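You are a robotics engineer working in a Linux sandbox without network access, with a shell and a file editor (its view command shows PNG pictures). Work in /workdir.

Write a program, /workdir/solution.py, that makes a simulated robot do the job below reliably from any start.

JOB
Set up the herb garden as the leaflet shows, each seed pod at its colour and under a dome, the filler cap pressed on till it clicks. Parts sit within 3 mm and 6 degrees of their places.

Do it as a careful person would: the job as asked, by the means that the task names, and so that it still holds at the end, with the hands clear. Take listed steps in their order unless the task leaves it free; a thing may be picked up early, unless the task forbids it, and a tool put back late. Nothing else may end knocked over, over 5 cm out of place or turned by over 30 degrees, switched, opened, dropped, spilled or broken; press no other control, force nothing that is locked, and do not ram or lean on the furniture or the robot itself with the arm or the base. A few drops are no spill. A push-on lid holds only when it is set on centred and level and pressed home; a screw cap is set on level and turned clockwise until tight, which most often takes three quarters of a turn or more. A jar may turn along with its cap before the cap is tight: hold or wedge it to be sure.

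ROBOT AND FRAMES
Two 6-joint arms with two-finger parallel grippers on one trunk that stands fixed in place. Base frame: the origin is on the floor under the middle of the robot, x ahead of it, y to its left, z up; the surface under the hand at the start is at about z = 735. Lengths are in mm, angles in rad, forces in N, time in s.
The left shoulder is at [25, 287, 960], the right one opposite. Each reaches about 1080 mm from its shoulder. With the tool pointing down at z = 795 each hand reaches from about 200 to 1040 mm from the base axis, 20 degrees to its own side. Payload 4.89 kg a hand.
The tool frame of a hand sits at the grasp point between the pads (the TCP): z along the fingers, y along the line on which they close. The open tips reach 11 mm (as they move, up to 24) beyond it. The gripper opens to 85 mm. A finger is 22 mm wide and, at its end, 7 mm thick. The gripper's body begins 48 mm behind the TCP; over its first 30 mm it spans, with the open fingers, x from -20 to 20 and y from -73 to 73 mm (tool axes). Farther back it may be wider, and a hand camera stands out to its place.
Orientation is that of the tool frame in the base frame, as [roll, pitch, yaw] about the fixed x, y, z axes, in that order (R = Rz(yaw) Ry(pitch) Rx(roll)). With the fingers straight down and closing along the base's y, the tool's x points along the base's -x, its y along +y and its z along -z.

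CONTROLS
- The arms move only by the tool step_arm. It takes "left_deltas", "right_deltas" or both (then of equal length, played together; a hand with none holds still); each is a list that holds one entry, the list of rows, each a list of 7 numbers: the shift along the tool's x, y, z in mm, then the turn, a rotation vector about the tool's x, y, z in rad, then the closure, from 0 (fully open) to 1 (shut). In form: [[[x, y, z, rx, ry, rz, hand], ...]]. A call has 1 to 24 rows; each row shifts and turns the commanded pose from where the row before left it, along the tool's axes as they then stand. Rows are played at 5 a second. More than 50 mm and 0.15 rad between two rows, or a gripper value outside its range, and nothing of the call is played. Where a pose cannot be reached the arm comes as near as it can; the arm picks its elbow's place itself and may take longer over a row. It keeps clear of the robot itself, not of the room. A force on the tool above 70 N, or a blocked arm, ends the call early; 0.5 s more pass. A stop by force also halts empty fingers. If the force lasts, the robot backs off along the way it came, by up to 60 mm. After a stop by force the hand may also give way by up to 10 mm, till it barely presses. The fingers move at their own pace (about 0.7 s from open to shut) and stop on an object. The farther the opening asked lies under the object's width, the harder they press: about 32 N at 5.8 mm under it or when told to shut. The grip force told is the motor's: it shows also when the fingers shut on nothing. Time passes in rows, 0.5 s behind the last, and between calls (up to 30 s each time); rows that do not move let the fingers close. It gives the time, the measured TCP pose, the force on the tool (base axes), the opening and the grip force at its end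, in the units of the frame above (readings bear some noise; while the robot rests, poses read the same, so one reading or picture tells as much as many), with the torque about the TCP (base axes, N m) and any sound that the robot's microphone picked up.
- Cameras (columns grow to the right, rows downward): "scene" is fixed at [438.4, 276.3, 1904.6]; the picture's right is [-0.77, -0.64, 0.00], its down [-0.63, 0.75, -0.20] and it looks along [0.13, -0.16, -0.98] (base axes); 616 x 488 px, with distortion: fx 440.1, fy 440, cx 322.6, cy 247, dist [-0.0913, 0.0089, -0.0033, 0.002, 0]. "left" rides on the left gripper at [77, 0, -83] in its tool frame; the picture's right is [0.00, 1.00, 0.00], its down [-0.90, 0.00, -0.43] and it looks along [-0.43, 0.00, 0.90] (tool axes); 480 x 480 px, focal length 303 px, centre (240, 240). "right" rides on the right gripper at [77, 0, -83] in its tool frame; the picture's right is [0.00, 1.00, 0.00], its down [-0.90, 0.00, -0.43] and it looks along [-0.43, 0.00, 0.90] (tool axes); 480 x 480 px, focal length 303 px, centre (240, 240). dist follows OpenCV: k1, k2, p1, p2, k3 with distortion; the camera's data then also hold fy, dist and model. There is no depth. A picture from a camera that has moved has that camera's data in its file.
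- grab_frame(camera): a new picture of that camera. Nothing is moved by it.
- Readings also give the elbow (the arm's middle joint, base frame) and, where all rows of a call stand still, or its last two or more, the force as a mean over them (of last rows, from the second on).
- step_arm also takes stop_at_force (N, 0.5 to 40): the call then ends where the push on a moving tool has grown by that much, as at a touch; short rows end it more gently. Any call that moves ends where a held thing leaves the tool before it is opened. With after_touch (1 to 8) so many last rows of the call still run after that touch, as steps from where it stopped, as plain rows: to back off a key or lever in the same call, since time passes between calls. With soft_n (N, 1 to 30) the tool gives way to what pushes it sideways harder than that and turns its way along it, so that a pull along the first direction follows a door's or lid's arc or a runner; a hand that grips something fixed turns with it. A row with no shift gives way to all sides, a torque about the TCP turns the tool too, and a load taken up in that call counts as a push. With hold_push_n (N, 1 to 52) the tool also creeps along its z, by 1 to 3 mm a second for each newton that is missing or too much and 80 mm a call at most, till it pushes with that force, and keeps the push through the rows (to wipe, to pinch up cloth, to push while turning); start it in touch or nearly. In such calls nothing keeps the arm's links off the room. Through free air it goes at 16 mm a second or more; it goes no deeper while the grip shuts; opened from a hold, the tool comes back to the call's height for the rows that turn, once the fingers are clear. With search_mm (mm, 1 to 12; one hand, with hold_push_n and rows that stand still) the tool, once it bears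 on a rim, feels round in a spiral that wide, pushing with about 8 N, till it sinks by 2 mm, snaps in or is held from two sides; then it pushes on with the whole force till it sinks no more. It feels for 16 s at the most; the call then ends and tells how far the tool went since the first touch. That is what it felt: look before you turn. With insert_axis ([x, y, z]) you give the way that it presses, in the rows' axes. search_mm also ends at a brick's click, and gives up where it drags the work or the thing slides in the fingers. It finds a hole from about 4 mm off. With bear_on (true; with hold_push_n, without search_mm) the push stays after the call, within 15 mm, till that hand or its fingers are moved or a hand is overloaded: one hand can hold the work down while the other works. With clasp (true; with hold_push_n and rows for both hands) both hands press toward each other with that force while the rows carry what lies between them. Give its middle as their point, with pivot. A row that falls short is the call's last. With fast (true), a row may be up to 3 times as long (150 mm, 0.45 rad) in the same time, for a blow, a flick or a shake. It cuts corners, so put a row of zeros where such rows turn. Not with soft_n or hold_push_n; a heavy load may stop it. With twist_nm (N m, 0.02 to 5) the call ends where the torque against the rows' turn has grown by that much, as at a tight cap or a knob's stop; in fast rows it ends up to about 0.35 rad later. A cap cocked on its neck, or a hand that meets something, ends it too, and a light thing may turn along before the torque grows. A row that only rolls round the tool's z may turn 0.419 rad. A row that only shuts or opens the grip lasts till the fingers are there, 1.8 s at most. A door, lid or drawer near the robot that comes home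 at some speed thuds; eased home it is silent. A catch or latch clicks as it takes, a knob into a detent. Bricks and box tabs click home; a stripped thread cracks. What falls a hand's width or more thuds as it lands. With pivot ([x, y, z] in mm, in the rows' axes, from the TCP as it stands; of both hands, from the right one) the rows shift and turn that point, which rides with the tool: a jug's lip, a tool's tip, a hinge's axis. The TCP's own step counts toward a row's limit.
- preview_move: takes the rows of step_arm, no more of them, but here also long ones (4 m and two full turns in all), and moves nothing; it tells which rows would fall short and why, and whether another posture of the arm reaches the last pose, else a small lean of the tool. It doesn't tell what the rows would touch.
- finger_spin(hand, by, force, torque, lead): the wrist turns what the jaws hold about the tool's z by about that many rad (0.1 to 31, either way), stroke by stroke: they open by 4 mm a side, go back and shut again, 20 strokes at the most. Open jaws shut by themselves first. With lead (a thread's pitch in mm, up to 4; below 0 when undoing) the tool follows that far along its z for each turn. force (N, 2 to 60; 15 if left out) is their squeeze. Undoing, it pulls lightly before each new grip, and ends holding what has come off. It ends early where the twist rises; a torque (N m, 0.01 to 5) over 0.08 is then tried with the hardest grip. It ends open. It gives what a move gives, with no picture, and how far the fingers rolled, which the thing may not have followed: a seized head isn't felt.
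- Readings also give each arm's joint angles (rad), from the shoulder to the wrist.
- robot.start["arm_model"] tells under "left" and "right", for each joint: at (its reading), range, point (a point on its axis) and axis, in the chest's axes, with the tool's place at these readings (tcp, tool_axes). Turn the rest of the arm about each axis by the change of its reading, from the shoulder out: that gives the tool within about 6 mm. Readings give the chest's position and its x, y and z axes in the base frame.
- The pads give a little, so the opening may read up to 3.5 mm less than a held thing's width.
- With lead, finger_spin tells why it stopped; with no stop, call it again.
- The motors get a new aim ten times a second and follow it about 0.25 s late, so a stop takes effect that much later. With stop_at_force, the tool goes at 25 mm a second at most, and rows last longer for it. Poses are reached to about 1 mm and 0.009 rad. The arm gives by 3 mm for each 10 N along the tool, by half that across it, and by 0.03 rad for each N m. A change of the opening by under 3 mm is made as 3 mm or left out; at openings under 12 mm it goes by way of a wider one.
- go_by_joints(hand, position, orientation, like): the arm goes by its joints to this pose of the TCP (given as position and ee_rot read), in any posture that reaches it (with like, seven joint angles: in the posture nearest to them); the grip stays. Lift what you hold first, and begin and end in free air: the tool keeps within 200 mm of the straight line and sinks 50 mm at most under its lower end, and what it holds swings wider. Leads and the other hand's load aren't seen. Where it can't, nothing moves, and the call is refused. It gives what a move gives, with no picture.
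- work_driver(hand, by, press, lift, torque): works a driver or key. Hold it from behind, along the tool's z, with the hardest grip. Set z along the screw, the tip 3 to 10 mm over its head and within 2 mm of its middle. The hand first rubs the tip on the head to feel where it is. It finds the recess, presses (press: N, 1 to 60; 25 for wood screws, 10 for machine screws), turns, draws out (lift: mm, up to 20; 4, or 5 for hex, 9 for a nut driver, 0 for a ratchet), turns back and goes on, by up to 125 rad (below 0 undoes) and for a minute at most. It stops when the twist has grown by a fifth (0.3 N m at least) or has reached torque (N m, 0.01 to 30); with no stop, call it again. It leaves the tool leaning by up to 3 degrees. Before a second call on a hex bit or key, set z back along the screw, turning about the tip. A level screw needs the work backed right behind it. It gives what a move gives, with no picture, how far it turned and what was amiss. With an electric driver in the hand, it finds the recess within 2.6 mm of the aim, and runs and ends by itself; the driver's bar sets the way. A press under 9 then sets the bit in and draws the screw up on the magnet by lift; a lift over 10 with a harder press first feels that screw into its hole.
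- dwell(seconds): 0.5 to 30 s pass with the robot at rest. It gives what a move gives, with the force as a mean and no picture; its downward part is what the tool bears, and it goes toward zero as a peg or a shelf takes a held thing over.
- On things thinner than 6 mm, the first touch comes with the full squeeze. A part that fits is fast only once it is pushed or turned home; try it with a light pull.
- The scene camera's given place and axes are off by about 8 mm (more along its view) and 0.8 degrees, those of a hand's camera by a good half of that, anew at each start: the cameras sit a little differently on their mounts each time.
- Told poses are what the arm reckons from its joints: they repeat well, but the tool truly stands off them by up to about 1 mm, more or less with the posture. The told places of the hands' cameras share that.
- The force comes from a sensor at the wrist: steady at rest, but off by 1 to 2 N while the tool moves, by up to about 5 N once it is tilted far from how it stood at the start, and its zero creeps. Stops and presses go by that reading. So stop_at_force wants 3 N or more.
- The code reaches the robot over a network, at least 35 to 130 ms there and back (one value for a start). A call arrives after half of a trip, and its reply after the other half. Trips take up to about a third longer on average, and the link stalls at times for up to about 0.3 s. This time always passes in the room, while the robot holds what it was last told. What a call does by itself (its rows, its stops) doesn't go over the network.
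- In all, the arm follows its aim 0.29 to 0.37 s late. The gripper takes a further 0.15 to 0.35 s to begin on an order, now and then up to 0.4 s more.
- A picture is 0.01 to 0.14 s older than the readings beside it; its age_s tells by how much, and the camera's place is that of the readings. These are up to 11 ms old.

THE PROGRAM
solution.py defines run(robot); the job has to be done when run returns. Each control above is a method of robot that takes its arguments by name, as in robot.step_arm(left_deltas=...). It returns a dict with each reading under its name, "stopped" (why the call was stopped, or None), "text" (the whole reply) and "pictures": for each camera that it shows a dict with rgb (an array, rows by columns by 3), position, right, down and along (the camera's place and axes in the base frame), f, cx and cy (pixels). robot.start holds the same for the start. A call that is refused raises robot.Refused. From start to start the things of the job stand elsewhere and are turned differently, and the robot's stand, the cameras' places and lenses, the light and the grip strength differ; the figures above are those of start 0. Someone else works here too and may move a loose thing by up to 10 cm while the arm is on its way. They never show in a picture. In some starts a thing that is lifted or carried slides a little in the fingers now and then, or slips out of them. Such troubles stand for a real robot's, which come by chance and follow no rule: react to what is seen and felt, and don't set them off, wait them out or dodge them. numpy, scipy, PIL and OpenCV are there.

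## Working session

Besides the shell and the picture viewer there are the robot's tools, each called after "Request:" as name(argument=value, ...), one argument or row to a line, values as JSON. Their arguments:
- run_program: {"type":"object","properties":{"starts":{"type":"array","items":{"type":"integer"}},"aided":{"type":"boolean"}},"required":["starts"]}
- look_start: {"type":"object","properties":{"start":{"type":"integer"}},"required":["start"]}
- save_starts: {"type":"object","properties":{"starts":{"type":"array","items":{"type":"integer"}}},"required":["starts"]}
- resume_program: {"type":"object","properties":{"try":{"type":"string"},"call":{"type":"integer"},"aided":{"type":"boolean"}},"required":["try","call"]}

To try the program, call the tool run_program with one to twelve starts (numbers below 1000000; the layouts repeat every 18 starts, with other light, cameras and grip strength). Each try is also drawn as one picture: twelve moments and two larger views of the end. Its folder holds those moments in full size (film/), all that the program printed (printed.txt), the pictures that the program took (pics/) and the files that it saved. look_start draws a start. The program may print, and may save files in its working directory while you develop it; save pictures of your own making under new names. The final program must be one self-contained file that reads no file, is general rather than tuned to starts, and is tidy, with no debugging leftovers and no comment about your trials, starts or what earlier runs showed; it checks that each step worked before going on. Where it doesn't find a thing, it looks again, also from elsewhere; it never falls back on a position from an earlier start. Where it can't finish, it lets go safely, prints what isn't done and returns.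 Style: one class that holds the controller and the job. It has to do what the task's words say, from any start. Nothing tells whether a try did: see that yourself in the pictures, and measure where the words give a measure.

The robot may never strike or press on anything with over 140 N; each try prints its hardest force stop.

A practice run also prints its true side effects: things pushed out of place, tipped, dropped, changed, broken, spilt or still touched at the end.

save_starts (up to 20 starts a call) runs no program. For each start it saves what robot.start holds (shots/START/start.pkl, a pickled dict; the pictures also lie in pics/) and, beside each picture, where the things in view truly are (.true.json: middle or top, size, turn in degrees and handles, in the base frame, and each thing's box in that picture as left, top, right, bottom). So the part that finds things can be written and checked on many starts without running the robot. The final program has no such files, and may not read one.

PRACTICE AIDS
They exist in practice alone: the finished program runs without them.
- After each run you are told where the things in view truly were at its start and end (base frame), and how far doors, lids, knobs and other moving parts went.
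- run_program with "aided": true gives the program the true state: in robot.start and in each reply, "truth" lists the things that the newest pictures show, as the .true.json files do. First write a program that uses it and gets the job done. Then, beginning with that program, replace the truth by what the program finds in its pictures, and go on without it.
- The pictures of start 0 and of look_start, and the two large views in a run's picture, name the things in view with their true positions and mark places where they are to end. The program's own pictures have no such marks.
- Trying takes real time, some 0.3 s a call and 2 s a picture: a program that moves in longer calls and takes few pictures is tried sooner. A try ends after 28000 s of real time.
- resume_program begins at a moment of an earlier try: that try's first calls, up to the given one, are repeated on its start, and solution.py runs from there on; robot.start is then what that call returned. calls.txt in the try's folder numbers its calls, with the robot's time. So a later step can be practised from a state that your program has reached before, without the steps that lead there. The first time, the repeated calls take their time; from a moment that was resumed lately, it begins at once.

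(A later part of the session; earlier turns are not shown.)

```bash
cd /workdir/dev; cat src/60_plan.py src/70_handle.py
```

```text
    # ------------------------------------------------------------ planning

    def room(self, *without, also=()):
        """Everything that a hand has to keep clear of, as solids and as points on edges."""
        furniture = np.vstack([BEAM, self.board()])
        solids, points = [furniture, placed(TABLE_TOP, frame(UP * self.table))], [np.zeros((0, 3))]
        for thing in (*self.located(*without), *also):
            wobbly = thing in self.loose(POST) and tilt_of(thing.pose) < 20
            solids.append(placed(grown(thing.kind.solids, 3 * wobbly), thing.pose))
            points.append(apply(thing.pose, thing.kind.points))
        return Record(solids=np.vstack(solids), points=np.vstack(points), furniture=furniture)

    def way_out(self, thing, *without):
        """The least step aside after which a thing can be lifted past the others, or None if it is covered."""
        own, points = placed(thing.kind.solids, thing.pose), apply(thing.pose, thing.kind.points)
        others = [other for other in self.located(thing, *without) if other in self.loose()]
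        solids = np.vstack([NOTHING, *(placed(other.kind.solids, other.pose) for other in others)])
        edges = np.vstack([points[:0], *(apply(other.pose, other.kind.points) for other in others)])
        edges = edges[((edges > points.min(0) - 15) & (edges < points.max(0) + 15))[:, :2].all(1)]
        everything = self.room(thing, *without).solids

        def overlap(shift):
            return -min(distances(solids, points + shift, 0).min(), distances(own, edges - shift, 0).min(initial=0))

        for step in [np.zeros(3)] + [np.r_[size * way, 3] for size in (6, 12) for way in CIRCLE[::3]]:
            if step.any() and distances(everything, points + step, 0).min() < 0:
                continue
            if all(overlap(step + lift * UP) <= (0 if step.any() else 1.5) for lift in range(4, 80, 4)):
                return step
        return None

    def plan(self, thing, start, goal, *without):
        """The roomiest way to carry a thing from start to goal in one grasp; its cost is infinite if there is none."""
        kind, best, known = thing.kind, Record(cost=np.inf), {}
        aside = self.way_out(thing, *without) if start is thing.pose else np.zeros(3)
        if aside is None:
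            return best
        rooms = [self.room(thing, *without, also=[Record(kind=kind, pose=pose)]) for pose in (start, goal)]
        tops = [apply(pose, kind.points)[:, 2].max() for pose in (start, goal)]

        def stop(hand, tool, width, end):
            """At one end of the way: the cost, how far to open, and the shift that takes the open fingers clear."""
            key = (hand, width, end, np.round(tool + 1e-4, 2).astype(np.float32).tobytes())
            if key not in known:
                away = unit(UP - tool[2, 1] * tool[:3, 1]) * max(tops[end] - tool[2, 3] + 55, 60)
                missed = any(norm((pose - tool)[:2, 3]) < 60 and norm((pose - tool)[:3, :3]) < 0.4
                             for pose in self.out_of_reach[hand])
                cost, opening = strain(hand, tool) + 200 * missed, None
                if cost < np.inf:
                    crowds = {width + slack: crowding(hand, tool, width + slack, rooms[end]) for slack in (5, 9, 16)}
                    opening = min(crowds, key=crowds.get)
                    free = crowds[width + 5] < np.inf and all(
                        crowding(hand, frame(share * away) @ tool, opening, rooms[end]) < np.inf
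                        for share in (0.15, 0.35, 0.6, 1))
                    cost += crowds[opening] if free else np.inf
                known[key] = Record(cost=cost, opening=opening, away=away)
            return known[key]

        goals = np.array([goal @ turn('z', yaw) for yaw in range(0, 360, kind.period or 15)])
        nearer = min(HANDS, key=lambda hand: norm(self.trays[hand].last_seen - start[:3, 3]))
        options = [(grasp.cost + 25 * (hand != nearer), hand, grasp) for hand in HANDS for grasp in kind.grasps]
        if self.held and start is self.held.thing.pose:
            options = [(0, self.held.hand, Record(pose=inv(thing.in_hand), width=self.held.grasp.width))]
        bounds = [cost + strain(hand, start @ grasp.pose) + leaning(min(goals @ grasp.pose, key=lambda tool: tool[2, 2]))
                  for cost, hand, grasp in options]
        for index in np.argsort(bounds):
            cost, hand, grasp = options[index]
            if bounds[index] + 3 >= best.cost:
                break
            pick = stop(hand, start @ grasp.pose, grasp.width, 0)
            for end in goals if cost + pick.cost < best.cost else ():
                place = stop(hand, end @ grasp.pose, grasp.width, 1)
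                if cost + pick.cost + place.cost < best.cost:
                    best = Record(cost=cost + pick.cost + place.cost, thing=thing, hand=hand, grasp=grasp,
                                  pick=pick, place=place, aside=aside, goal=end, step=None)
        return best

    def free_spots(self, thing):
        """For each way in which a thing can rest, the best place on the table to put it down for a while."""
        kind, room = thing.kind, self.room(thing)
        hull = ConvexHull(room.points[::5, :2])
        spots = grid(np.arange(330, 900, 20), np.arange(-600, 600, 20), [self.table])
        solids = room.solids[room.solids[:, 2] > self.table]
        for pose in headings(kind, kind.lying + [frame()] * (kind is not POST), 45):
            corners = apply(pose, kind.middle + kind.size * grid((-0.5, 0.5), (-0.5, 0.5), (-0.5, -0.2, 0.2, 0.5)))
            points = (spots[:, None] + corners).reshape(-1, 3)
            on_table = (points[:, :2] @ hull.equations[:, :2].T + hull.equations[:, 2]).max(1) < 0
            space = (distances(solids, points, 70) * on_table).reshape(len(spots), -1).min(1)
            best = np.argmax(space - 0.05 * norm(spots - thing.pose[:3, 3], axis=1))
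            if space[best] > 12:
                yield frame(spots[best]) @ pose

    def plan_parking(self, thing, *without):
        """The best move of a thing to a free spot, with the cost of its move from there to its seat added."""
        seat = self.seat(next(step for step in self.steps if step.kind is thing.kind and not step.part))
        best = Record(cost=np.inf)
        for spot in self.free_spots(thing):
            move = self.plan(thing, thing.pose, spot, *without)
            if move.cost + EXTRA_MOVE < best.cost:
                move.cost += EXTRA_MOVE + min(self.plan(thing, spot, seat, *without).cost, LAST_RESORT + tilt_of(spot))
                best = min(best, move, key=cost_of)
        return best

    def parts_for(self, step):
        """The loose parts that would do for a step: for a seed pod, the one with the colour of its strip."""
        parts = [thing for thing in self.loose(step.kind) if thing.pose is not None]
        if step.kind is POD and parts:
            waiting = [other for other in self.steps if other.kind is POD and not other.part]
            likeness = np.array([[other.hue @ pod.hue for pod in parts] for other in waiting])
            parts = [parts[pod] for row, pod in zip(*linear_sum_assignment(-likeness)) if waiting[row] is step]
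        return parts

    def next_move(self, step):
        """A move that does the step, or else one that prepares it: to get a better grasp or to make room."""
        seat, best = self.seat(step), Record(cost=np.inf)
        parts = sorted(self.parts_for(step), key=lambda thing: tilt_of(thing.pose))
        if self.held:
            thing = self.held.thing
            if thing in parts and thing.misses < 2:
                best = self.plan(thing, thing.pose, seat)
                best.step = step
            return best if best.cost < np.inf else self.plan_parking(thing)
        for thing in parts:
            if best.cost > ROOMY / 2:
                best = min(best, self.plan(thing, thing.pose, seat), key=cost_of)
        best.step = step
        for thing in parts if best.cost > ROOMY else ():
            best = min(best, self.plan_parking(thing), key=cost_of)
            for other in self.located(thing):
                if other in self.loose() and distances(placed(other.kind.solids, other.pose),
                                                       apply(thing.pose, thing.kind.points), 80).min() < 80:
                    eased = self.plan(thing, thing.pose, seat, other).cost
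                    if min(eased, best.cost) > LAST_RESORT:
                        eased = self.plan_parking(thing, other).cost
                    if eased + EXTRA_MOVE < best.cost:
                        move = self.plan_parking(other)
                        move.cost += eased - EXTRA_MOVE
                        best = min(best, move, key=cost_of)
        return best

    # ------------------------------------------------------------ handling

    def confirm(self, thing, view):
        """Updates where a thing is from a close view; tells whether it is still about where it was."""
        kind, others, near = thing.kind, self.opaque(thing), np.arange(-8, 8.1, 0.8)
        pose = fit(kind, likeliest(kind, [thing.pose], grid(near, near, [0]), [view], 0.008), [view], others, SLIDING,
                   (3, 2, 1.5))
        there = match(kind, pose, [view], others)[0] > 0.75 * kind.proof
        note_fit(self, 'confirm', thing, pose, view)  #D
        if there:
            thing.pose = pose
        return there

    def check_hold(self, thing, views):
        """Updates how a held thing sits in the hand, if it looks different; gives how far it has moved."""
        looks, others, tool = thing.kind if len(views) > 1 else thing.looks, self.opaque(thing), views[0].tool
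        before = tool @ thing.in_hand
        now = slid(looks, before, views, others)
        score = match(looks, now, views, others)[0]
        gain = score - match(looks, before, views, others)[0]
        moved = norm(apply(now, looks.points) - apply(before, looks.points), axis=1).max()
        note_hold(self, thing, before, now, gain, moved, views[0], score)  #D
        refined = looks is thing.kind and gain > 0 and moved < 3 * len(views)
        changed = refined or gain > np.clip(0.4 * score, 0.12, 0.2) / len(views) and moved > 1.5
        thing.pose = now if changed else before
        thing.in_hand = inv(tool) @ thing.pose
        for view in views: note_fit(self, 'held', thing, thing.pose, view)  #D
        return moved * changed

    def let_go(self, hand, stop):
        """Opens the fingers as far as there is room and takes them clear."""
        self.held = None
        self.set_fingers(hand, stop.opening)
        self.move(hand, frame(stop.away) @ self.aim[hand], stride=15)

    def holds_as_planned(self, move, tool):
        """Whether the fingers, sent to this tool pose, have the thing as the grasp wants it, by feel and by sight."""
        hand, thing, kind = move.hand, move.thing, move.thing.kind
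        if not self.gripping(hand) or self.width(hand) > move.grasp.width + 2.5:
            return False
        view, others = self.snap(hand), self.opaque(thing)
        thing.in_hand = frame(apply(inv(view.tool), tool[:3, 3]) * (1, 0, 1)) @ inv(move.grasp.pose)
        # Unless the view shows much of a large part, the grasp places it better, and only later changes count.
        well_seen = kind.large and match(kind, view.tool @ thing.in_hand, [view], others)[1] > 55
        thing.looks = kind if well_seen else as_seen(kind, view.tool @ thing.in_hand, view, others)
        moved = self.check_hold(thing, [view])
        score, count = match(thing.looks, thing.pose, [view], others)
        return moved < 8 and (count < 25 or score > 0.9 * kind.proof)

    def pick_up(self, move):
        hand, thing, grasp = move.hand, move.thing, move.grasp
        name, planned = thing.kind.name, thing.pose
        self.take_turn(hand)
        self.opening[hand] = move.pick.opening
        self.travel(hand, frame(move.pick.away) @ thing.pose @ grasp.pose)
        if not self.confirm(thing, self.snap(hand)) or spacing(planned, thing.pose) > 4:
            self.lose(thing)
            raise Mishap(f'the {name} is not where it was')
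        tool = thing.pose @ grasp.pose
        arrived = self.move(hand, frame(0.8 * move.pick.away) @ tool, tool, stride=5, stop_at_force=5)
        if arrived:
            self.set_fingers(hand, grasp.width - thing.kind.squeeze)
        log('   grip', arrived, self.width(hand), self.reading[hand + '_grasp_force'], self.force(hand))  #D
        if not (arrived and self.holds_as_planned(move, tool)):
            self.let_go(hand, move.pick)
            self.lose(thing)
            raise Mishap(f'the fingers did not get hold of the {name}')
        self.held, thing.misses, move.origin = move, 0, frame(move.aside) @ self.aim[hand]
        self.move(hand, move.origin, raised(move.origin, 30), stride=10)

    def put_back(self, move):
        """Sets the held thing down where it was picked up."""
        self.take_turn(move.hand)
        self.travel(move.hand, raised(move.origin, 45))
        if self.lower(move.hand, move.origin[2, 3]) == np.inf:
            raise Mishap(f'the {move.thing.kind.name} could not be put back')
        self.let_go(move.hand, move.pick)
        self.lose(move.thing)

    def lower(self, hand, level, entry=0, spiral=0):
        """Lowers a held thing by touch; gives how far above a level the tool stopped, infinite if it met nothing.

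        A part that has to go entry mm into its seat is pushed on for as long as that helps.
        If it stays on the rim, it is moved round in a spiral that many mm wide.
        """
        short, searched = np.inf, False
        for force in (4, 8, 8, 8, 8, 8, 8):
            start = self.aim[hand]
            if self.move(hand, raised(start, level - 16 - start[2, 3]), stride=2.5, stop_at_force=force):
                return np.inf
            gained, short = short - (self.aim[hand][2, 3] - level), self.aim[hand][2, 3] - level
            log('   touch', round(short, 1), (self.aim[hand] - start)[:2, 3].round(1), self.force(hand), self.width(hand), self.reading[hand + '_grasp_force'])  #D
            if short < 2.5 or not entry or gained < 1.5 and (searched or short < entry / 2):
                break
            if gained < 1.5:
                self.play(hand, np.zeros((3, 6)), hold_push_n=10, search_mm=spiral, insert_axis=(-start[2, :3]).tolist())
                log('   search', self.force(hand), (self.reading['stopped'] or '')[28:50], self.reading.get(f'the {hand} tool went since the first touch'))  #D
                self.aim[hand], self.inspected = self.measured(hand), None
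                short, searched = np.inf, True
        return short

    def watch(self, holder, target):
        """Brings the free hand's camera to where it sees a target from the side; tells whether there is room."""
        tool = side_viewpoint(holder, self.aim[holder], target, self.table + 255, self.room())
        if tool is not None:
            self.opening[OTHER[holder]] = WIDE_OPEN
            self.travel(OTHER[holder], tool)
        return tool is not None

    def set_down(self, move):
        """Brings the held thing to its seat or to a free spot, aiming by the camera and lowering by touch."""
        hand, thing, step = move.hand, move.thing, move.step
        name, entry, goal = thing.kind.name, thing.kind.entry if step else 4, move.goal
        spin = inv(self.seat(step)) @ goal if step else None
        self.take_turn(hand)
        self.travel(hand, raised(goal @ inv(thing.in_hand), entry + 16))
        watched = step and thing.kind is POST and self.watch(hand, thing.pose[:3, 3])
        for _ in range(3):
            views = [self.snap(hand), *([self.side_view(hand)] if watched else [])]
            if self.check_hold(thing, views) > 12:
                return
            if step and not self.register(views[:1], 0):
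                raise Mishap('the tank is not where it was')
            goal = self.seat(step) @ spin if step else goal
            tool = goal @ inv(thing.pose) @ self.aim[hand]
            log('   aim', (goal[:3, 3] - thing.pose[:3, 3]) @ tool[:3, :3], self.width(hand))  #D
            aimed = norm((goal - thing.pose)[:2, 3]) < 0.7
            self.move(hand, raised(tool, entry + 7), stride=10)
            if aimed or not step:
                break
        self.heard, level = '', tool[2, 3] + CAP_STROKE * (thing.kind is CAP)
        if self.lower(hand, level, entry if step else 0, thing.kind.spiral) > (thing.kind.drop if step else 8):
            thing.misses += 1
            self.move(hand, raised(tool, entry + 20), stride=5)
            raise Mishap(f'the {name} did not go down into its place')
        if step and thing.kind is DECK:
            self.draw_back(hand)
        if step and thing.kind is HOOD:
            self.square_up(hand, step.base)
        self.let_go(hand, move.place)
        thing.pose, thing.misses = goal, 0
        if step:
            self.finish(hand, step, thing)
            if not self.sits(step, [self.snap(hand)]):
                self.inspected = None
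        else:
            self.lose(thing)

    def draw_back(self, hand):
        """Squares the held deck on the tank's back wall, so that its front edge cannot stay on the rim."""
        tool = self.aim[hand]
        for shift in (2.2, 1.2):
            self.move(hand, frame(shift * self.tank.pose[:3, 1]) @ tool, stride=1)

    def square_up(self, hand, post):
        """Turns the held hood square to the tank; the post under it has some play in its socket."""
        angle = np.radians(yaw_of(inv(self.held.thing.pose) @ self.tank.pose))
        log('   square', np.degrees(angle))  #D
        self.move(hand, nudged(self.aim[hand], np.r_[0, 0, 0, angle * UP], self.held.thing.pose[:3, 3]))
        post.part.pose = self.seat(post)

    def finish(self, hand, step, thing):
        """Counts a step as done with this part; the cap has to click first."""
        thing.pose = self.seat(step)
        if thing.kind is CAP and 'snap' not in self.heard:
            self.press_home(hand, thing)
            if 'snap' not in self.heard:
                thing.misses += 1
                self.lose(thing)
                raise Mishap('the filler cap did not click')
        step.part = thing

    def press_home(self, hand, cap):
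        """Presses the cap with the shut fingertips, a little harder each time, till it clicks."""
        tool = min((tool_down(apply(cap.pose, UP * (CAP.size[2] + CAP_STROKE + tip_reach(0))), yaw) for yaw in ALL_ROUND),
                   key=lambda tool: strain(hand, tool))
        self.take_turn(hand)
        self.set_fingers(hand, 0)
        self.travel(hand, raised(tool, 25))
        note_fit(self, 'cap', cap, fit(CAP, raised(cap.pose, CAP_STROKE), [view := self.snap(hand)], self.opaque(cap), ANY_WAY[:, 2:3]), view)  #D
        for depth in np.arange(0, 32, 2.5):
            if 'snap' in self.heard or self.force(hand)[2] > 55 or not self.move(hand, raised(tool, -depth), stride=3):
                break
            log('   press', depth, round(self.measured(hand)[2, 3] - tool[2, 3], 1), self.force(hand), self.heard)  #D
        self.move(hand, raised(tool, 55), stride=10)
        self.set_fingers(hand, WIDE_OPEN)

    # ------------------------------------------------------------ the job

    def check_work(self, hand):
        """Inspects the garden; a part that is amiss counts as loose again, unless it is fast or under others."""
        latest = [step.kind for step in self.steps if step.part][-1:]
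        uppermost = [step for step in self.steps if step.kind in (*latest, DOME) and step.kind is not CAP]
        doubtful = self.inspect(hand, THREE_SIDES, uppermost)
        amiss = doubtful and self.inspect(hand, np.add(ALL_SIDES, (15, 0)), doubtful)
        for step in amiss:
            self.lose(step.part)
            step.part.misses, step.part = 2, None
        if amiss:
            raise Mishap(f'the {amiss[0].kind.name} does not sit right')

    def advance(self, step):
        """Does the next thing that a step needs."""
        if self.tank.last_seen is None:
            return self.survey()
        if not self.held:
            for thing in self.missing():
                needed = thing.kind is TANK or thing.kind is step.kind and (step.kind is POD or not self.parts_for(step))
                if needed or thing.sought_at is not step.kind:
                    thing.sought_at = step.kind
                    return self.look_for(thing, step.tries)
            for thing in self.parts_for(step):
                if thing.misses < 2 and self.in_place(step, thing.pose):
                    self.inspected = None
                    return self.finish('left', step, thing)
        move = self.next_move(step)
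        note_move(move)  #D
        hand = move.hand if move.cost < np.inf else 'left'
        if self.inspected != (hand, step.kind):
            self.check_work(hand)
            self.inspected = (hand, step.kind)
        elif move.cost == np.inf:
            if self.held:
                self.put_back(self.held)
            for thing in self.parts_for(step):
                self.lose(thing)
            raise Mishap(f'there is no way to bring the {step.kind.name} to its place')
        else:
            if not self.held:
                self.pick_up(move)
            self.set_down(move)

    def work(self):
        """Takes the steps in their order, then checks the last; gives what stopped the work, if anything did."""
        while True:
            step = next((step for step in self.steps if not step.part), None)
            counted = step or self.steps[-1]
            checkpoint(self, counted)  #D
            counted.tries += 1
            try:
                if not step:
                    return self.check_work('right')
                self.advance(step)
            except Exception as mishap:  # also where a picture shows too little to reckon with
                if not isinstance(mishap, Mishap): traceback.print_exc(); log('   CRASH')  #D
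                log('   MISHAP', mishap)  #D
                if counted.tries > PATIENCE:
                    return mishap
                if self.held:
                    self.inspected = None
            if counted.tries > 2 * PATIENCE:
                return Mishap(f'the {counted.kind.name} took too many tries')

    def withdraw(self):
        """Puts back whatever is still held, or else sets it down where it is, and takes both hands away."""
        with suppress(Mishap):
            if self.held:
                self.put_back(self.held)
        with suppress(Mishap):
            if self.held:
                hand, tool = self.held.hand, self.aim[self.held.hand]
                self.move(hand, raised(tool, self.table - tool[2, 3]), stride=5, stop_at_force=4)
                self.let_go(hand, Record(opening=self.held.pick.opening, away=120 * UP))
        for hand in HANDS:
            with suppress(Mishap):
                self.stand_aside(hand)

    def run(self):
        resume(self)  #D
        trouble = self.work()
        self.withdraw()
        if trouble:
            print(f'Stopped: {trouble}. Not done:', ', '.join(step.kind.name for step in self.steps if not step.part))
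        else:
            print('The herb garden is set up.')


def run(robot):
    Gardener(robot).run()
```

```bash
cd /workdir/dev; cat src/30_vision.py src/35_calib.py; cat build.py ev.sh lg.sh
```

```text
# ---------------------------------------------------------------- pictures
# What a fit may change: each column is a twist of the size to be expected.
ANY_WAY = np.diag([5, 5, 5, 0.1, 0.1, 0.1])
UPRIGHT = ANY_WAY[:, [0, 1, 2, 5]]
SLIDING = ANY_WAY[:, [0, 1, 5]]


def without_grain(rgb):
    grain = np.median(np.abs(rgb - cv2.GaussianBlur(rgb, (0, 0), 1.5)))
    clean = cv2.fastNlMeansDenoising((64 * rgb).astype(np.uint16), h=[140 * float(grain) + 1], templateWindowSize=5,
                                     searchWindowSize=9, normType=cv2.NORM_L1)
    return clean.astype(np.float32) / 64


def edge_maps(rgb, blur):
    """A picture's gradient tensor, the slope that counts as faint in it, and the directions of its edges."""
    rgb = cv2.GaussianBlur(rgb, (0, 0), blur)
    gx, gy = cv2.Scharr(rgb, -1, 1, 0, scale=1 / 32), cv2.Scharr(rgb, -1, 0, 1, scale=1 / 32)
    xx, xy, yy = (gx * gx).mean(2), (gx * gy).mean(2), (gy * gy).mean(2)
    faint = 1.6 * float(np.percentile(xx + yy, 35)) ** 0.5 + 0.012 * cv2.GaussianBlur(rgb.mean(2), (0, 0), 2)
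    # Directions are doubled angles, so that they can be blurred and do not depend on the sign of the step.
    directions = np.dstack([xx - yy, 2 * xy]) / (xx + yy + faint ** 2)[..., None]
    return np.dstack([xx, 2 * xy, yy]), faint, cv2.GaussianBlur(directions, (0, 0), 1.0)


def make_view(rgb, told, f, centre, fingers=NOTHING):
    """A picture with its camera and its edges. fingers are the placed solids of the hand that took it."""
    rgb = np.asarray(rgb, np.float32)
    clean = without_grain(rgb)
    tensor, faint, directions = edge_maps(clean, 0.7)
    return Record(rgb=rgb, told=told, pose=told, f=f, centre=centre, fingers=fingers,
                  tensor=tensor, faint=faint, fine=directions, coarse=edge_maps(clean, 1.8)[2])


def view_of(picture, opening):
    axes = Rotation.from_matrix(np.stack([picture['right'], picture['down'], picture['along']], 1)).as_matrix()
    told = frame(picture['position'], axes)
    return make_view(picture['rgb'], told, picture['f'], np.array([picture['cx'], picture['cy']]) - 0.5,
                     placed(hand_shape(round(opening)).fingers, told @ inv(CAMERA)))


def project(view, points):
    local = (points - view.pose[:3, 3]) @ view.pose[:3, :3]
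    return view.centre + view.f * local[..., :2] / np.maximum(local[..., 2:], 1.0)


def rays(view, pixels, pose=None):
    axes = (view.pose if pose is None else pose)[:3, :3]
    flat = (pixels - view.centre) / view.f
    return unit(flat @ axes[:, :2].T + axes[:, 2])


def in_picture(view, pixels, margin=4):
    return ((pixels > margin) & (pixels < np.array(view.rgb.shape[1::-1]) - 1 - margin)).all(-1)


def sample(image, pixels):
    """Interpolated values of an image at an array of pixel positions; zero outside it."""
    flat = pixels.reshape(-1, 2).astype(np.float32)
    padded = np.vstack([flat, np.zeros((1024 - len(flat) % 1024, 2), np.float32)]).reshape(-1, 1024, 2)
    values = cv2.remap(image, padded, None, cv2.INTER_LINEAR)
    return values.reshape(-1, *image.shape[2:])[:len(flat)].reshape(*pixels.shape[:-1], *image.shape[2:])


def image_normals(view, points, tangents):
    along = unit(project(view, points + tangents) - project(view, points))
    return np.stack([-along[..., 1], along[..., 0]], -1)


def visible_edges(kind, pose, view, others):
    """Indices, places and normals in the picture of the edge samples that this view should show."""
    points = apply(pose, kind.edges[:, :3])
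    sight = unit(apply(inv(pose), view.pose[:3, 3]) - kind.edges[:, :3])
    facing_1, facing_2 = (kind.edges[:, 3:6] * sight).sum(1), (kind.edges[:, 6:9] * sight).sum(1)
    tangents = unit(np.cross(kind.edges[:, 3:6], kind.edges[:, 6:9]))
    crease = np.minimum(facing_1, facing_2) > kind.edges[:, 9]
    shows = ((facing_1 * facing_2 < 0) | crease) & (np.abs((tangents * sight).sum(1)) < 0.985)
    index = np.flatnonzero(shows & in_picture(view, project(view, points)))
    blockers = in_sight_line(np.vstack([placed(kind.solids, pose), view.fingers, others]), kind, pose, view)
    index = index[~hidden(blockers, points[index], view.pose[:3, 3])]
    return index, points[index], image_normals(view, points[index], tangents[index] @ pose[:3, :3].T)


def in_sight_line(solids, kind, pose, view):
    """Those of the solids that are near enough to the line of sight to hide some of a thing."""
    middle = apply(pose, kind.middle)
    way = unit(view.pose[:3, 3] - middle)
    offset = solids[:, :3] - middle
    aside = norm(offset - np.maximum(offset @ way, 0)[:, None] * way, axis=1)
    return solids[aside < norm(solids[:, 3:6], axis=1) + norm(kind.size) / 2]


def nearest_edges(view, points, normals, span):
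    """Offset in pixels along each normal to the likeliest edge in the picture, and how distinct it is."""
    steps = np.arange(-np.ceil(span) - 1, np.ceil(span) + 1.1, 0.5)
    along = normals[:, ::-1] * (1, -1)
    pixels = project(view, points)[:, None] + steps[:, None] * normals[:, None]
    tensor = sum(sample(view.tensor, pixels + shift * along[:, None]) for shift in (-1.2, 0, 1.2)) / 3
    across = (tensor * np.c_[normals[:, 0] ** 2, normals.prod(1), normals[:, 1] ** 2][:, None]).sum(-1)
    total = tensor[..., 0] + tensor[..., 2]
    distinct = (np.maximum(2 * across - total, 0) / (total + sample(view.faint, pixels) ** 2 + 1e-6))[:, 2:-2]
    slope = np.sqrt(np.maximum(across, 0))
    before, here, after = slope[:, :-4], slope[:, 2:-2], slope[:, 4:]
    distinct *= (here >= slope[:, 1:-3]) & (here > slope[:, 3:-1])
    offset = steps[2:-2] + np.clip(0.5 * (after - before) / np.maximum(2 * here - before - after, 1e-6), -0.6, 0.6)
    best = np.arange(len(points)), (distinct * np.sqrt(here) * np.exp(-(offset / span) ** 2)).argmax(1)
    return offset[best], distinct[best]


def match(kind, pose, views, others):
    """The share of a thing's expected edges that the views show, and how many edge samples they expect."""
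    found = [np.zeros(0)]
    for view in views:
        _, points, normals = visible_edges(kind, pose, view, others)
        if len(points):
            offset, distinct = nearest_edges(view, points, normals, 2)
            found.append(distinct * np.exp(-(offset / 1.5) ** 2))
    found = np.concatenate(found)
    return found.sum() / (len(found) + 3), len(found)


def fit(kind, pose, views, others, freedom, spans=(5, 3, 2, 1.5), pivot=None):
    """Refines a pose on the edges in the views. freedom's columns are the twists to expect about the pivot."""
    start, amounts = pose, np.zeros(freedom.shape[1])
    pivot = apply(pose, kind.middle) if pivot is None else pivot
    for span in spans:
        slopes, misses, weights = [], [], []
        for view in views:
            _, points, normals = visible_edges(kind, pose, view, others)
            if len(points):
                offset, distinct = nearest_edges(view, points, normals, span)
                pixels = project(view, points)
                shift = np.stack([((project(view, points + axis) - pixels) * normals).sum(1) for axis in np.eye(3)], 1)
                slopes.append(np.c_[shift, np.cross(points - pivot, shift)] @ freedom)
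                misses.append(offset + slopes[-1] @ amounts)
                weights.append(distinct)
        if not slopes:
            break
        slopes, misses, weights = np.vstack(slopes), np.concatenate(misses), np.concatenate(weights)
        for scale in (1, 0.6, 0.4, 0.4, 0.4):
            trust = weights / (1 + ((misses - slopes @ amounts) / (span * scale)) ** 2) ** 2
            amounts = np.linalg.solve(slopes.T * trust @ slopes + np.eye(len(amounts)), slopes.T @ (trust * misses))
        pose = nudged(start, freedom @ amounts, pivot)
    return pose


def best_fit(kind, starts, views, others, *how):
    """The best of the fits from these starts, and how it matches the views."""
    poses = [fit(kind, start, views, others, *how) for start in starts]
    return max(((pose, *match(kind, pose, views, others)) for pose in poses), key=lambda found: found[1])


def as_seen(kind, pose, view, others):
    """A kind with its edges moved to where a close view shows them, which allows for dents and rounded corners."""
    index, points, normals = visible_edges(kind, pose, view, others)
    edges = kind.edges.copy()
    if len(index):
        offset, distinct = nearest_edges(view, points, normals, 4)
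        shifts = offset * (distinct > 0.4) * apply(inv(view.pose), points)[:, 2] / view.f
        edges[index, :3] = apply(inv(pose), points + shifts[:, None] * normals @ view.pose[:3, :2].T)
    return with_edges(kind, edges, solids=grown(kind.solids, -1.2))


def slid(kind, pose, views, others):
    """The likeliest pose of a held thing that may have slid or turned between the pads; the first view is its hand's."""
    axes, pads, near = views[0].tool[:3, :3], apply(views[0].tool, (0, 0, 14)), np.arange(-14, 14.1, 0.7)
    freedom = np.kron(np.eye(2), axes) * (1, 0.3, 1, 0.004, 0.02, 0.004)
    expected, found = match(kind, pose, views, others)[1] + 1, []
    for angles in np.arange(-22, 23).reshape(9, 5):
        turned = [nudged(pose, np.r_[0, 0, 0, angle * axes[:, 1]], pads) for angle in np.radians(angles)]
        start = likeliest(kind, turned, grid(near, [0], near) @ axes.T, views, 0.008)
        best = fit(kind, start, views, others, freedom, (3, 2, 1.5), pads)
        score, count = match(kind, best, views, others)
        motion = best @ inv(pose)
        change = angle_between(motion[:3, :3] @ axes[:, 2], axes[:, 2]) + norm(apply(motion, pads) - pads)
        found.append(Record(pose=best, cost=0.008 * change - score * min(count / expected, 1) ** 0.5))
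    return min(found, key=cost_of).pose


def shift_scores(kind, pose, shifts, views, coarse=False):
    """For each shift of a pose, from -1 to 1, how well the pictures' edges run along the thing's."""
    total, count = np.zeros(len(shifts)), 10
    for view in views:
        _, points, normals = visible_edges(kind, pose, view, NOTHING)
        if len(points):
            stride = len(points) // 60 + 1
            x, y, z = (np.float32(a)[:, None] + np.float32(b) for a, b in
                       zip(apply(inv(view.pose), points[::stride]).T, (shifts @ view.pose[:3, :3]).T))
            scale = np.float32(view.f) / np.maximum(z, 1)
            found = cv2.remap(view.coarse if coarse else view.fine, x * scale + np.float32(view.centre[0]),
                              y * scale + np.float32(view.centre[1]), cv2.INTER_LINEAR)
            nx, ny = np.float32(normals[::stride]).T
            total += stride * ((nx * nx - ny * ny) @ found[..., 0] + 2 * nx * ny @ found[..., 1])
            count += len(points)
    return total / count


def likeliest(kind, poses, shifts, views, reluctance=0.0):
    """The best of these poses under any of these shifts; reluctance is the cost of a mm of shift."""
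    scores = np.array([shift_scores(kind, pose, shifts, views) for pose in poses]) - reluctance * norm(shifts, axis=1)
    pose, shift = np.unravel_index(scores.argmax(), scores.shape)
    return frame(shifts[shift]) @ poses[pose]


def perched(kind, seat, views):
    """The likeliest pose of a part that is in its seat or has caught on the way in."""
    middle, aside = apply(seat, kind.middle), np.arange(-15, 16, 1.5)
    tilts = np.arctan(np.arange(-20, 21, 5) / max(kind.size.max(), 50))
    poses = [nudged(seat, np.r_[0, 0, 0, tilt, 0], middle) for tilt in grid(tilts, tilts)]
    return likeliest(kind, poses, grid(aside, aside, np.arange(0, kind.entry + 9, 2)), views_of(middle, views, 4))


def views_of(point, views, count):
    """The nearest of the views that have this point in sight."""
    showing = [view for view in views if in_picture(view, project(view, point), 15)
               and not hidden(view.fingers, point[None], view.pose[:3, 3])[0]]
    return sorted(showing, key=lambda view: norm(view.pose[:3, 3] - point))[:count]


def views_on(kind, pose, views):
    """The nearest views of a thing's middle, or of its lower end if it is tall."""
    x, y, z = apply(pose, kind.middle)
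    return views_of(np.array([x, y, min(z, apply(pose, kind.points)[:, 2].min() + 40)]), views, 5)


def search(kind, rests, low, high, floor, views, count):
    """The likeliest poses of a thing that rests in one of these ways between two corners of an area."""
    reach = max(norm(apply(rest, kind.edges[:, :3])[:, :2], axis=1).max() for rest in rests)
    step = 5 if reach > 80 else 2
    attitudes = headings(kind, rests, np.degrees(2 * step / reach))
    shifts = grid(*[step * np.arange(-15, 16)] * 2, [0])
    cells = grid(*(np.arange(a + 15 * step, b + 15 * step, 31 * step) for a, b in zip(low, high)), [floor])
    scores = np.array([[shift_scores(kind, frame(cell) @ attitude, shifts, near, step > 2) for attitude in attitudes]
                       for cell, near in ((cell, views_of(cell, views, 4)) for cell in cells)])
    places, best, poses = cells[:, None] + shifts, scores.max(1), []
    for _ in range(count):
        cell, shift = np.unravel_index(best.argmax(), best.shape)
        attitude = attitudes[scores[cell, :, shift].argmax()]
        # A large thing's outline hardly tells its front from its back.
        poses += [frame(places[cell, shift]) @ turn('z', yaw) @ attitude for yaw in ((0, 180) if step > 2 else [0])]
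        best[norm(places - places[cell, shift], axis=-1) < 6 * step] = -1
    return poses


def colours(view, points):
    return sample(view.rgb, project(view, points))


def seen_colours(points, views, solids):
    """The colours that the views show at these points, in units of each picture's mean brightness."""
    return np.vstack([np.ones((1, 3))] + [colours(view, points[~hidden(solids, points, view.pose[:3, 3])]) / view.rgb.mean()
                                          for view in views_of(points.mean(0), views, 4)])


def too_bright(kind, pose, views, solids):
    inside = apply(pose, 0.7 * kind.points + 0.3 * kind.middle)
    return kind.black and np.percentile(seen_colours(inside, views, solids), 70) > 0.58


def tint(points, views, solids):
    """A vector for the colour of a surface, whatever its brightness; it is zero for grey."""
    shades = np.log(seen_colours(points, views, solids) + 0.25)
    return np.median(shades - shades.mean(1, keepdims=True), axis=0)


def darkest_patch(views, low, high, floor, width=280):
    """The middle of the darkest square of this width on a level surface."""
    xs, ys = (np.arange(a - width / 2, b + width / 2, 10) for a, b in zip(low, high))
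    points = grid(xs, ys, [floor])
    seen = np.array([in_picture(view, project(view, points)) & ~hidden(view.fingers, points, view.pose[:3, 3])
                     for view in views])
    shade = np.array([np.log((colours(view, points).max(1) + 5) / view.rgb.mean()) for view in views])
    shade = np.clip((shade * seen).sum(0) / np.maximum(seen.sum(0), 1), -0.4, 0).reshape(len(xs), len(ys))
    return points[cv2.blur(shade, (width // 10,) * 2, borderType=cv2.BORDER_CONSTANT).argmin()]


def greyscale(channel):
    return (255 * (channel / 255) ** 0.7).astype(np.uint8)


def unexplained_segments(view, things):
    """The ends of the long straight edges in a view that belong to none of these things."""
    ends = np.vstack([cv2.createLineSegmentDetector().detect(greyscale(view.rgb[..., channel]))[0]
                      for channel in (0, 2)]).reshape(-1, 2, 2)
    ends = ends[norm(ends[:, 1] - ends[:, 0], axis=1) > 35]
    length, along = norm(ends[:, 1] - ends[:, 0], axis=1), unit(ends[:, 1] - ends[:, 0])
    hits = np.zeros(len(ends))
    for thing in things:
        _, points, normals = visible_edges(thing.kind, thing.pose, view, NOTHING)
        offset = project(view, points)[:, None] - ends.mean(1)
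        ahead, aside = (np.abs((offset * axis).sum(2)) for axis in (along, along[:, ::-1] * (1, -1)))
        hits += ((ahead < length / 2) & (aside < 3) & (np.abs(normals @ along.T) < 0.04)).sum(0)
    return ends[hits < length / 18]


def straight_lines(views, floor, things, known, count):
    """Straight edges above the floor and off the known solids that the views agree on, the clearest first."""
    segments = [(view, rays(view, unexplained_segments(view, things))) for view in views]
    lines = [np.zeros((0, 2, 3))]
    for (one, rays_1), (two, rays_2) in combinations(segments, 2):
        planes = np.cross(rays_2[:, 0], rays_2[:, 1])
        way = planes @ (two.pose[:3, 3] - one.pose[:3, 3]) / (rays_1 @ planes.T + 1e-12)
        ends = (one.pose[:3, 3] + way[..., None] * rays_1[:, :, None]).swapaxes(1, 2).reshape(-1, 2, 3)
        length, height = norm(ends[:, 0] - ends[:, 1], axis=1), ends[..., 2] - floor
        lines.append(ends[(length > 50) & (length < 190) & (height.min(1) > -3) & (height.max(1) < 215)
                          & (height.mean(1) > 9) & (height.min(1) < 100)])
    lines = np.vstack(lines)
    points = np.linspace(lines[:, 0], lines[:, 1], 12, axis=1)
    scores, counts = np.zeros(len(lines)), np.full(len(lines), 2.0)
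    for view in views:
        pixels = project(view, points)
        nx, ny = np.moveaxis(image_normals(view, points, unit(lines[:, 1:] - lines[:, :1])), -1, 0)
        scores += (sample(view.fine, pixels) * np.stack([nx * nx - ny * ny, 2 * nx * ny], -1)).sum(-1).mean(1)
        counts += in_picture(view, pixels).mean(1)
    points, distinct = points[np.argsort(-scores / counts)[:5000]], []
    while len(points) and len(distinct) < count:
        line, along = points[0], unit(points[0, -1] - points[0, 0])
        points = points[norm(np.cross(points[:, [0, -1]] - line[0], along), axis=2).max(1) > 6]
        if np.median(distances(known, line, 10)) > 5:
            distinct.append((line.mean(0), along))
    return distinct


def poses_along(kind, point, along, views):
    """Likely poses of a long thing that has one of its long edges on this line."""
    axes = Rotation.align_vectors([along], [UP])[0].as_matrix()
    centred = frame(-kind.middle)

    def shifted(poses, *steps):
        shifts = grid(*steps) @ axes.T
        scores = np.array([shift_scores(kind, pose @ centred, shifts, views) for pose in poses])
        return [frame(shifts[scores[i].argmax()]) @ poses[i] for i in np.argsort(-scores.max(1))]

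    across = np.arange(-18, 19, 1.5)
    for rolled in shifted([frame(point, axes) @ turn('z', roll) for roll in range(0, 180, 12)], across, across, [0])[:2]:
        for pose in shifted([rolled, rolled @ turn('x', 180)], (-1.5, 0, 1.5), (-1.5, 0, 1.5), np.arange(-90, 90, 1.5)):
            yield pose @ centred


def crossing(pose_1, rays_1, pose_2, rays_2):
    """For pairs of rays from two cameras: the angle by which they miss, and the nearer way to where they meet."""
    base = pose_2[:3, 3] - pose_1[:3, 3]
    normal = np.cross(rays_1, rays_2)
    square = (normal ** 2).sum(1) + 1e-12
    way_1, way_2 = ((np.cross(base, other) * normal).sum(1) / square for other in (rays_2, rays_1))
    return normal @ base / np.sqrt(square) / (np.hypot(way_1, way_2) + 1e-6), way_1, way_2


def mount_from_pads(views):
    """How a camera sits off its told mount, going by the open fingers, which alone stay sharp in its mean picture."""
    mean = make_view(np.mean([view.rgb for view in views], 0), CAMERA, views[0].f, views[0].centre)
    pads, across = open_pads(), np.arange(-12.6, 12.7, 0.9)
    shifts = grid(across, across, np.arange(-21, 22, 1.2)) @ CAMERA[:3, :3].T
    pose = likeliest(pads, [frame()], shifts, [mean])
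    pose = fit(pads, pose, [mean], NOTHING, ANY_WAY * (1, 1, 1, 0.1, 0.1, 0.1), (2.5, 2, 1.5, 1.5))
    log('   pads', pose[:3, 3], np.array(match(pads, pose, [mean], NOTHING)))  #D
    return inv(CAMERA) @ inv(pose) @ CAMERA


def calibrate(views):
    """How a hand's camera sits off its told mount, going by the fingers and by the features that its views share."""
    sift = cv2.SIFT_create(1500, contrastThreshold=0.01, enable_precise_upscale=True)
    features = []
    for view in views:
        grey = greyscale(view.rgb.mean(2))
        keys, descriptors = sift.detectAndCompute(grey, None)
        if len(keys) > 2:
            features.append((view, np.array([key.pt for key in keys]), descriptors))

    def meet(pair, mount):
        one, pixels_1, two, pixels_2 = pair
        pose_1, pose_2 = one.told @ mount, two.told @ mount
        miss, way_1, way_2 = crossing(pose_1, rays(one, pixels_1, pose_1), pose_2, rays(two, pixels_2, pose_2))
        return miss * one.f, np.minimum(way_1, way_2)

    first_guess, pairs = mount_from_pads(views), []
    for (one, pixels_1, first), (two, pixels_2, second) in combinations(features, 2):
        matches = np.array([(a.queryIdx, a.trainIdx) for a, b in cv2.BFMatcher().knnMatch(first, second, k=2)
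                            if a.distance < 0.75 * b.distance], int).reshape(-1, 2)
        a, b = pixels_1[matches[:, 0]], pixels_2[matches[:, 1]]
        miss, way = meet((one, a, two, b), first_guess)
        keep = (np.abs(miss) < 4) & (way > 170) & (way < 8 * spacing(one.told, two.told))
        if keep.sum() > 5:
            pairs.append((one, a[keep], two, b[keep]))

    def mounted(milliradians):
        return nudged(first_guess, np.r_[0, 0, 0, milliradians / 1000], apply(inv(CAMERA), (0, 0, -8)))

    def misses(milliradians):
        return np.concatenate([meet(pair, mounted(milliradians))[0] for pair in pairs] + [milliradians / 2])

    amounts = least_squares(misses, np.zeros(3), loss='cauchy', f_scale=0.6).x
    log('   mount', amounts, sum(len(p[1]) for p in pairs))  #D
    return mounted(amounts)


import sys,glob,re
a=dict(x.split('=') for x in sys.argv[1:])
s=''.join(open(f).read() for f in sorted(glob.glob('/workdir/dev/src/*.py')))
if 'final' in a:
    s=''.join(l for l in s.splitlines(True) if not l.rstrip().endswith('#D'))
else:
    r=list(zip(a['run'].split(','),map(int,a['call'].split(',')))) if 'run' in a else None
    s+=f"\nRESUME={r}\nSTOP_AT={a.get('stop',99)}\n"+open('/workdir/dev/debug.py').read()+(open(a['extra']).read() if 'extra' in a else '')
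compile(s,'s','exec'); open('/workdir/solution.py','w').write(s); print(len(s.splitlines()),'lines')
#!/bin/bash
# ev.sh run [n] : events only
awk '/== step/{k=$3} /MISHAP|LOST|SHORT|search|thud|square|Traceback|no plan|stop: .*(left the tool|blocked|70 N)/{print k": "$0} /sits.*BAD/{split($0,a,"/"); split(a[2],b," "); if (b[1]>=50 && !(k>13 && /seed pod/)) print k": "$0} /touch/{if ($2>2.5||$2<-3) print k": "$1,$2}' /workdir/runs/$1/log.txt | sed -e 's/  */ /g' | cut -c1-110 | uniq | head -${2:-30}
#!/bin/bash
# lg.sh run from to [width]
awk "/== step $2 /{p=1} /== step $3 /{p=0} p" /workdir/runs/$1*/log.txt | grep -v -e 'sits.*x3.*[0-9] $' -e '0.00/0' -e '^left' -e '^right' -e '== ' -e 'stop: stopped in row 3' | sed -e 's/^ *//' -e 's/d=\[0. 0. 0.\] r=\[0. 0. 0.\]//' -e 's/  */ /g' -e 's/stopped in row 3 .*commanded pose is now the measured one \[.time: [0-9.]*.,/SANK/' -e 's/the [a-z]* tool went since the first touch//' | uniq | cut -c1-${4:-120}
```

```bash
cd /workdir/dev; python build.py run=034_start64,034_start53 call=296,294 stop=18 extra=tip1.py; cat debug.py | head -120; cat fr.py
```

```text
1851 lines


# ======== development harness
import pickle, time, os, sys, traceback
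np.set_printoptions(suppress=True, precision=2, linewidth=200)
cv2.setNumThreads(1)
_LOG = open('log.txt', 'w'); _CALLS = [0]; _META = []; _TRUTH = []; _FITS = []; _T0 = time.time()
_KINDS = {**TRAYS, **{k.name: k for k in (TANK, LEAFLET, PUMP, DECK, CAP, POT, POD, DOME, POST, HOOD)}}
def _kn(k): return next(n for n, v in _KINDS.items() if v is k)
def log(*a): print(*a, file=_LOG, flush=True)
def ps(p): return f'({p[0,3]:.1f},{p[1,3]:.1f},{p[2,3]:.1f} y{yaw_of(p):.1f} t{tilt_of(p):.1f})'
class _P(pickle.Pickler):
    def persistent_id(s, o):
        if o is Record: return 'Record'
        return next((n for n, v in _KINDS.items() if v is o), None)
class _U(pickle.Unpickler):
    def persistent_load(s, n): return Record if n == 'Record' else _KINDS[n]
class _Stop(BaseException): pass
def checkpoint(G, step):
    i = G.steps.index(step)
    if G.held is None or True: log(f'== step {i} {step.kind.name} call {_CALLS[0]} t={G.reading["time"]:.0f} real={time.time()-_T0:.0f} cpu={time.process_time():.0f}')
    os.makedirs('ck', exist_ok=True)
    _P(open(f'ck/{_CALLS[0]}.pkl', 'wb')).dump({k: v for k, v in G.__dict__.items() if k != 'robot'})
    pickle.dump((_META, _FITS), open('meta.pkl', 'wb'))
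    if i >= STOP_AT: raise _Stop
def resume(G):
    if RESUME:
        C = [(_U(open(f'/workdir/runs/{r}/ck/{c}.pkl', 'rb')).load(), c) for r, c in RESUME]
        d, _CALLS[0] = min(C, key=lambda x: abs(x[0]['reading']['time'] - G.robot.start['time']) + sum(norm(np.subtract(x[0]['reading'][h + '_position'], G.robot.start[h + '_position'])) for h in HANDS))
        G.__dict__.update(d)
        for a, b in zip(G.steps, leaflet_steps()): a.offset = b.offset
        G.reading = G.robot.start
    return RESUME
def keep_view(G, hand, view, picture):
    view.hand = hand; view.n = len(_META); os.makedirs('v', exist_ok=True)
    cv2.imwrite(f'v/{view.n}.png', np.asarray(picture['rgb'])[..., ::-1])
    _META.append(dict({k: v for k, v in picture.items() if k != 'rgb'}, hand=view.hand, fingers=view.fingers, mount=G.mount[view.hand], width=G.width(hand), truth=list(_TRUTH), aim=G.aim[view.hand], call=_CALLS[0], things=[(_kn(t.kind), t.pose) for t in G.things]))
def note_fit(G, tag, thing, pose, view):
    others = G.opaque(thing); sc, n = match(thing.kind, pose, [view], others); R = G.aim[view.hand][:3, :3]
    d = (apply(pose, thing.kind.middle) - apply(thing.pose, thing.kind.middle)) @ R
    r = np.degrees(Rotation.from_matrix(pose[:3, :3] @ thing.pose[:3, :3].T).as_rotvec()) @ R
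    tr = ''
    if tag in ('held', 'confirm'):
        c = apply(pose, thing.kind.middle); near = [t for t in _TRUTH if t['name'][-3:] == thing.kind.name[-3:] and norm(t['centre'] - c) < 30]
        if near: t = min(near, key=lambda t: norm(t['centre'] - c)); tr = f" TRUE d={((t['centre'] - c) @ R).round(1)} t{t['tilt']}"
    log(f'   {tag}#{len(_FITS)} {thing.kind.name} v{view.n} {sc:.2f}/{n} d={d.round(1)} r={r.round(1)}{tr}')
    _FITS.append(dict(tag=tag, kind=_kn(thing.kind), before=thing.pose, pose=pose, view=view.n, others=others, score=sc, count=n, d=d, r=r))
def note_hold(G, thing, before, now, gain, moved, view, score):
    R = view.tool[:3, :3]; p = apply(view.tool, (0, 0, 14)); D = now @ inv(before)
    log(f'   hold {score - gain:.2f} gain {gain:.2f} moved {moved:.1f} d={((apply(D, p) - p) @ R).round(1)} r={(np.degrees(Rotation.from_matrix(D[:3, :3]).as_rotvec()) @ R).round(1)}')
def note_seat(G, step, pose, score, count, fine, views):
    k = step.kind; L = inv(G.seat(step)) @ pose; d = apply(L, k.middle) - k.middle
    log(f'   sits#{len(_FITS)} {k.name} {G.steps.index(step)} v{views[-1].n}x{len(views)} {score:.2f}/{count} d={d.round(1)} y{yaw_of(L):.1f} t{tilt_of(pose):.1f} {"" if fine else "BAD"}')
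    _FITS.append(dict(tag='sits', kind=_kn(k), before=G.seat(step), pose=pose, view=views[-1].n, nv=len(views), others=G.opaque(step.part), score=score, count=count, d=d, step=G.steps.index(step)))
def note_move(m):
    if m.cost == np.inf: return log('   no plan')
    a, b = (angle_between((p @ m.grasp.pose)[:3, 2], -UP) for p in (m.thing.pose, m.goal))
    log(f'   plan {m.thing.kind.name}{ps(m.thing.pose)} {"" if m.step else "PARK" + ps(m.goal)} {m.hand} c{m.cost:.0f} ({m.pick.cost:.0f},{m.place.cost:.0f}) w{m.grasp.width} o{m.pick.opening}/{m.place.opening} lean {a:.0f}/{b:.0f}')
class _Proxy:
    def __init__(s, r): s._r = r; s.start = r.start; s.Refused = r.Refused
    def __getattr__(s, n):
        def call(**k):
            _CALLS[0] += 1
            o = getattr(s._r, n)(**k)
            extra = {a: b for a, b in o.items() if not a.startswith(('left_', 'right_', 'chest', 'stopped')) and 'joints allow' not in a and a not in ('time', 'text', 'stopped', 'pictures', 'truth')}
            if n == 'grab_frame': _TRUTH[:] = o.get('truth') or []
            if o.get('heard'): log('   heard', _CALLS[0], o['heard'])
            return o
        return call
_run = run
def run(robot):
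    try: _run(_Proxy(robot))
    except _Stop: pass
    except Exception: log(traceback.format_exc()); print('CRASH', traceback.format_exc()[-200:])
    finally: pickle.dump((_META, _FITS), open('meta.pkl', 'wb')); log(f'END calls {_CALLS[0]} real={time.time()-_T0:.0f} cpu={time.process_time():.0f}')
# replay of runs from their pics/ folder
from off import *
import off
ST=pickle.load(open('../shots/0/start.pkl','rb'))
class Final:
    def __init__(s,name):
        s.d=sorted(glob.glob(f'/workdir/runs/{name}'))[0]; s.name=os.path.basename(s.d)
        s.files=[f for f in sorted(glob.glob(s.d+'/pics/*.png'),key=lambda f:int(os.path.basename(f).split('_')[0])) if '/000_' not in f]
        s.mount=None; f=f'/tmp/fcal2_{s.name}.pkl'; s.N=14 if int(s.name[:3])<=32 else 16
        if not os.path.exists(f):
            V=[s.view(n) for n in range(s.N)]
            pickle.dump({h:calibrate([v for v in V if v.hand==h]) for h in HANDS},open(f,'wb'))
        C=pickle.load(open(f,'rb')); s.mount=C
    def view(s,n,width=85):
        f=s.files[n]; v=view_of(dict(json.load(open(f[:-3]+'json')),rgb=cv2.imread(f)[...,::-1]),width); v.hand=f.split('_')[-1][:-4]; v.n=n
        if s.mount: v.pose=v.told@s.mount[v.hand]
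        v.tool=v.told@inv(CAMERA); return v
    def raw(s,n): return gam(cv2.imread(s.files[n])[::-1,::-1,::-1])
    def survey(s):
        G=Gardener(Record(start=ST)); V=[s.view(n) for n in range(s.N)]
        G.take_stock(V,{h:darkest_patch([v for v in V if v.hand==h][:2],(330,sg*320-230),(950,sg*320+230),735) for h,sg in HANDS.items()})
        return G,V
if __name__=='__main__':
    VERB[0]=1; R=Final(sys.argv[1]); G,V=R.survey()
```

Request:
resume_program(
  try="034_start64",
  call=296,
  aided=true,
)

```text
start 64: the program ran to its end; ended at 698 s after 26 calls; force stops 0; side effects: none; picture: runs/037_start64/film.png
truly, at the start (base frame, mm): herb garden tank middle [411.0, -22.0, 773.0], turned -89.0 degrees; water pump middle [255.0, 325.0, 761.0], turned -79.0 degrees; planting deck middle [468.0, 283.0, 751.0], turned -91.0 degrees; net pot middle [354.0, 392.0, 765.0], turned -91.0 degrees; basil seed pod middle [370.0, -383.0, 769.0], turned -88.0 degrees; sprouting dome middle [303.0, -226.0, 757.0], turned -88.0 degrees; net pot middle [353.0, 339.0, 765.0], turned -91.0 degrees; chives seed pod middle [365.0, -224.0, 769.0], turned -88.0 degrees; sprouting dome middle [269.0, -280.0, 757.0], turned -88.0 degrees; net pot middle [351.0, 286.0, 765.0], turned -91.0 degrees; dill seed pod middle [401.0, -322.0, 769.0], turned -83.0 degrees; sprouting dome middle [307.0, -332.0, 757.0], turned -88.0 degrees; net pot middle [279.0, 249.0, 765.0], turned -80.0 degrees; mint seed pod middle [372.0, -435.0, 769.0], turned -88.0 degrees; sprouting dome middle [272.0, -386.0, 757.0], turned -88.0 degrees; net pot middle [349.0, 180.0, 765.0], turned -91.0 degrees
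truly, at the end (base frame, mm): herb garden tank middle [411.0, -22.0, 773.0], turned -89.0 degrees; planting deck middle [399.0, -22.0, 817.0], turned -89.0 degrees; net pot middle [385.0, 26.0, 797.0], turned -166.0 degrees; basil seed pod middle [384.0, 73.0, 805.0], turned -27.0 degrees; sprouting dome middle [655.0, 260.0, 758.0], turned -180.0 degrees; net pot middle [387.0, -22.0, 797.0], turned -50.0 degrees; chives seed pod middle [385.0, 26.0, 805.0], turned -27.0 degrees; sprouting dome middle [269.0, -280.0, 757.0], turned -88.0 degrees; net pot middle [388.0, -70.0, 797.0], turned -131.0 degrees; dill seed pod middle [386.0, -22.0, 805.0], turned -36.0 degrees; sprouting dome middle [307.0, -332.0, 757.0], turned -88.0 degrees; net pot middle [389.0, -118.0, 797.0], turned -106.0 degrees; mint seed pod middle [387.0, -69.0, 805.0], turned -19.0 degrees; sprouting dome middle [272.0, -386.0, 757.0], turned -88.0 degrees; net pot middle [385.0, 73.0, 797.0], turned -147.0 degrees; chilli seed pod middle [390.0, -118.0, 805.0], turned -26.0 degrees
CRASH ^^^^^
  File "solution.py", line 1521, in pick_up
    hand, thing, grasp = move.hand, move.thing, move.grasp
                         ^^^^^^^^^
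AttributeError: 'Record' object has no attribute 'hand'
```

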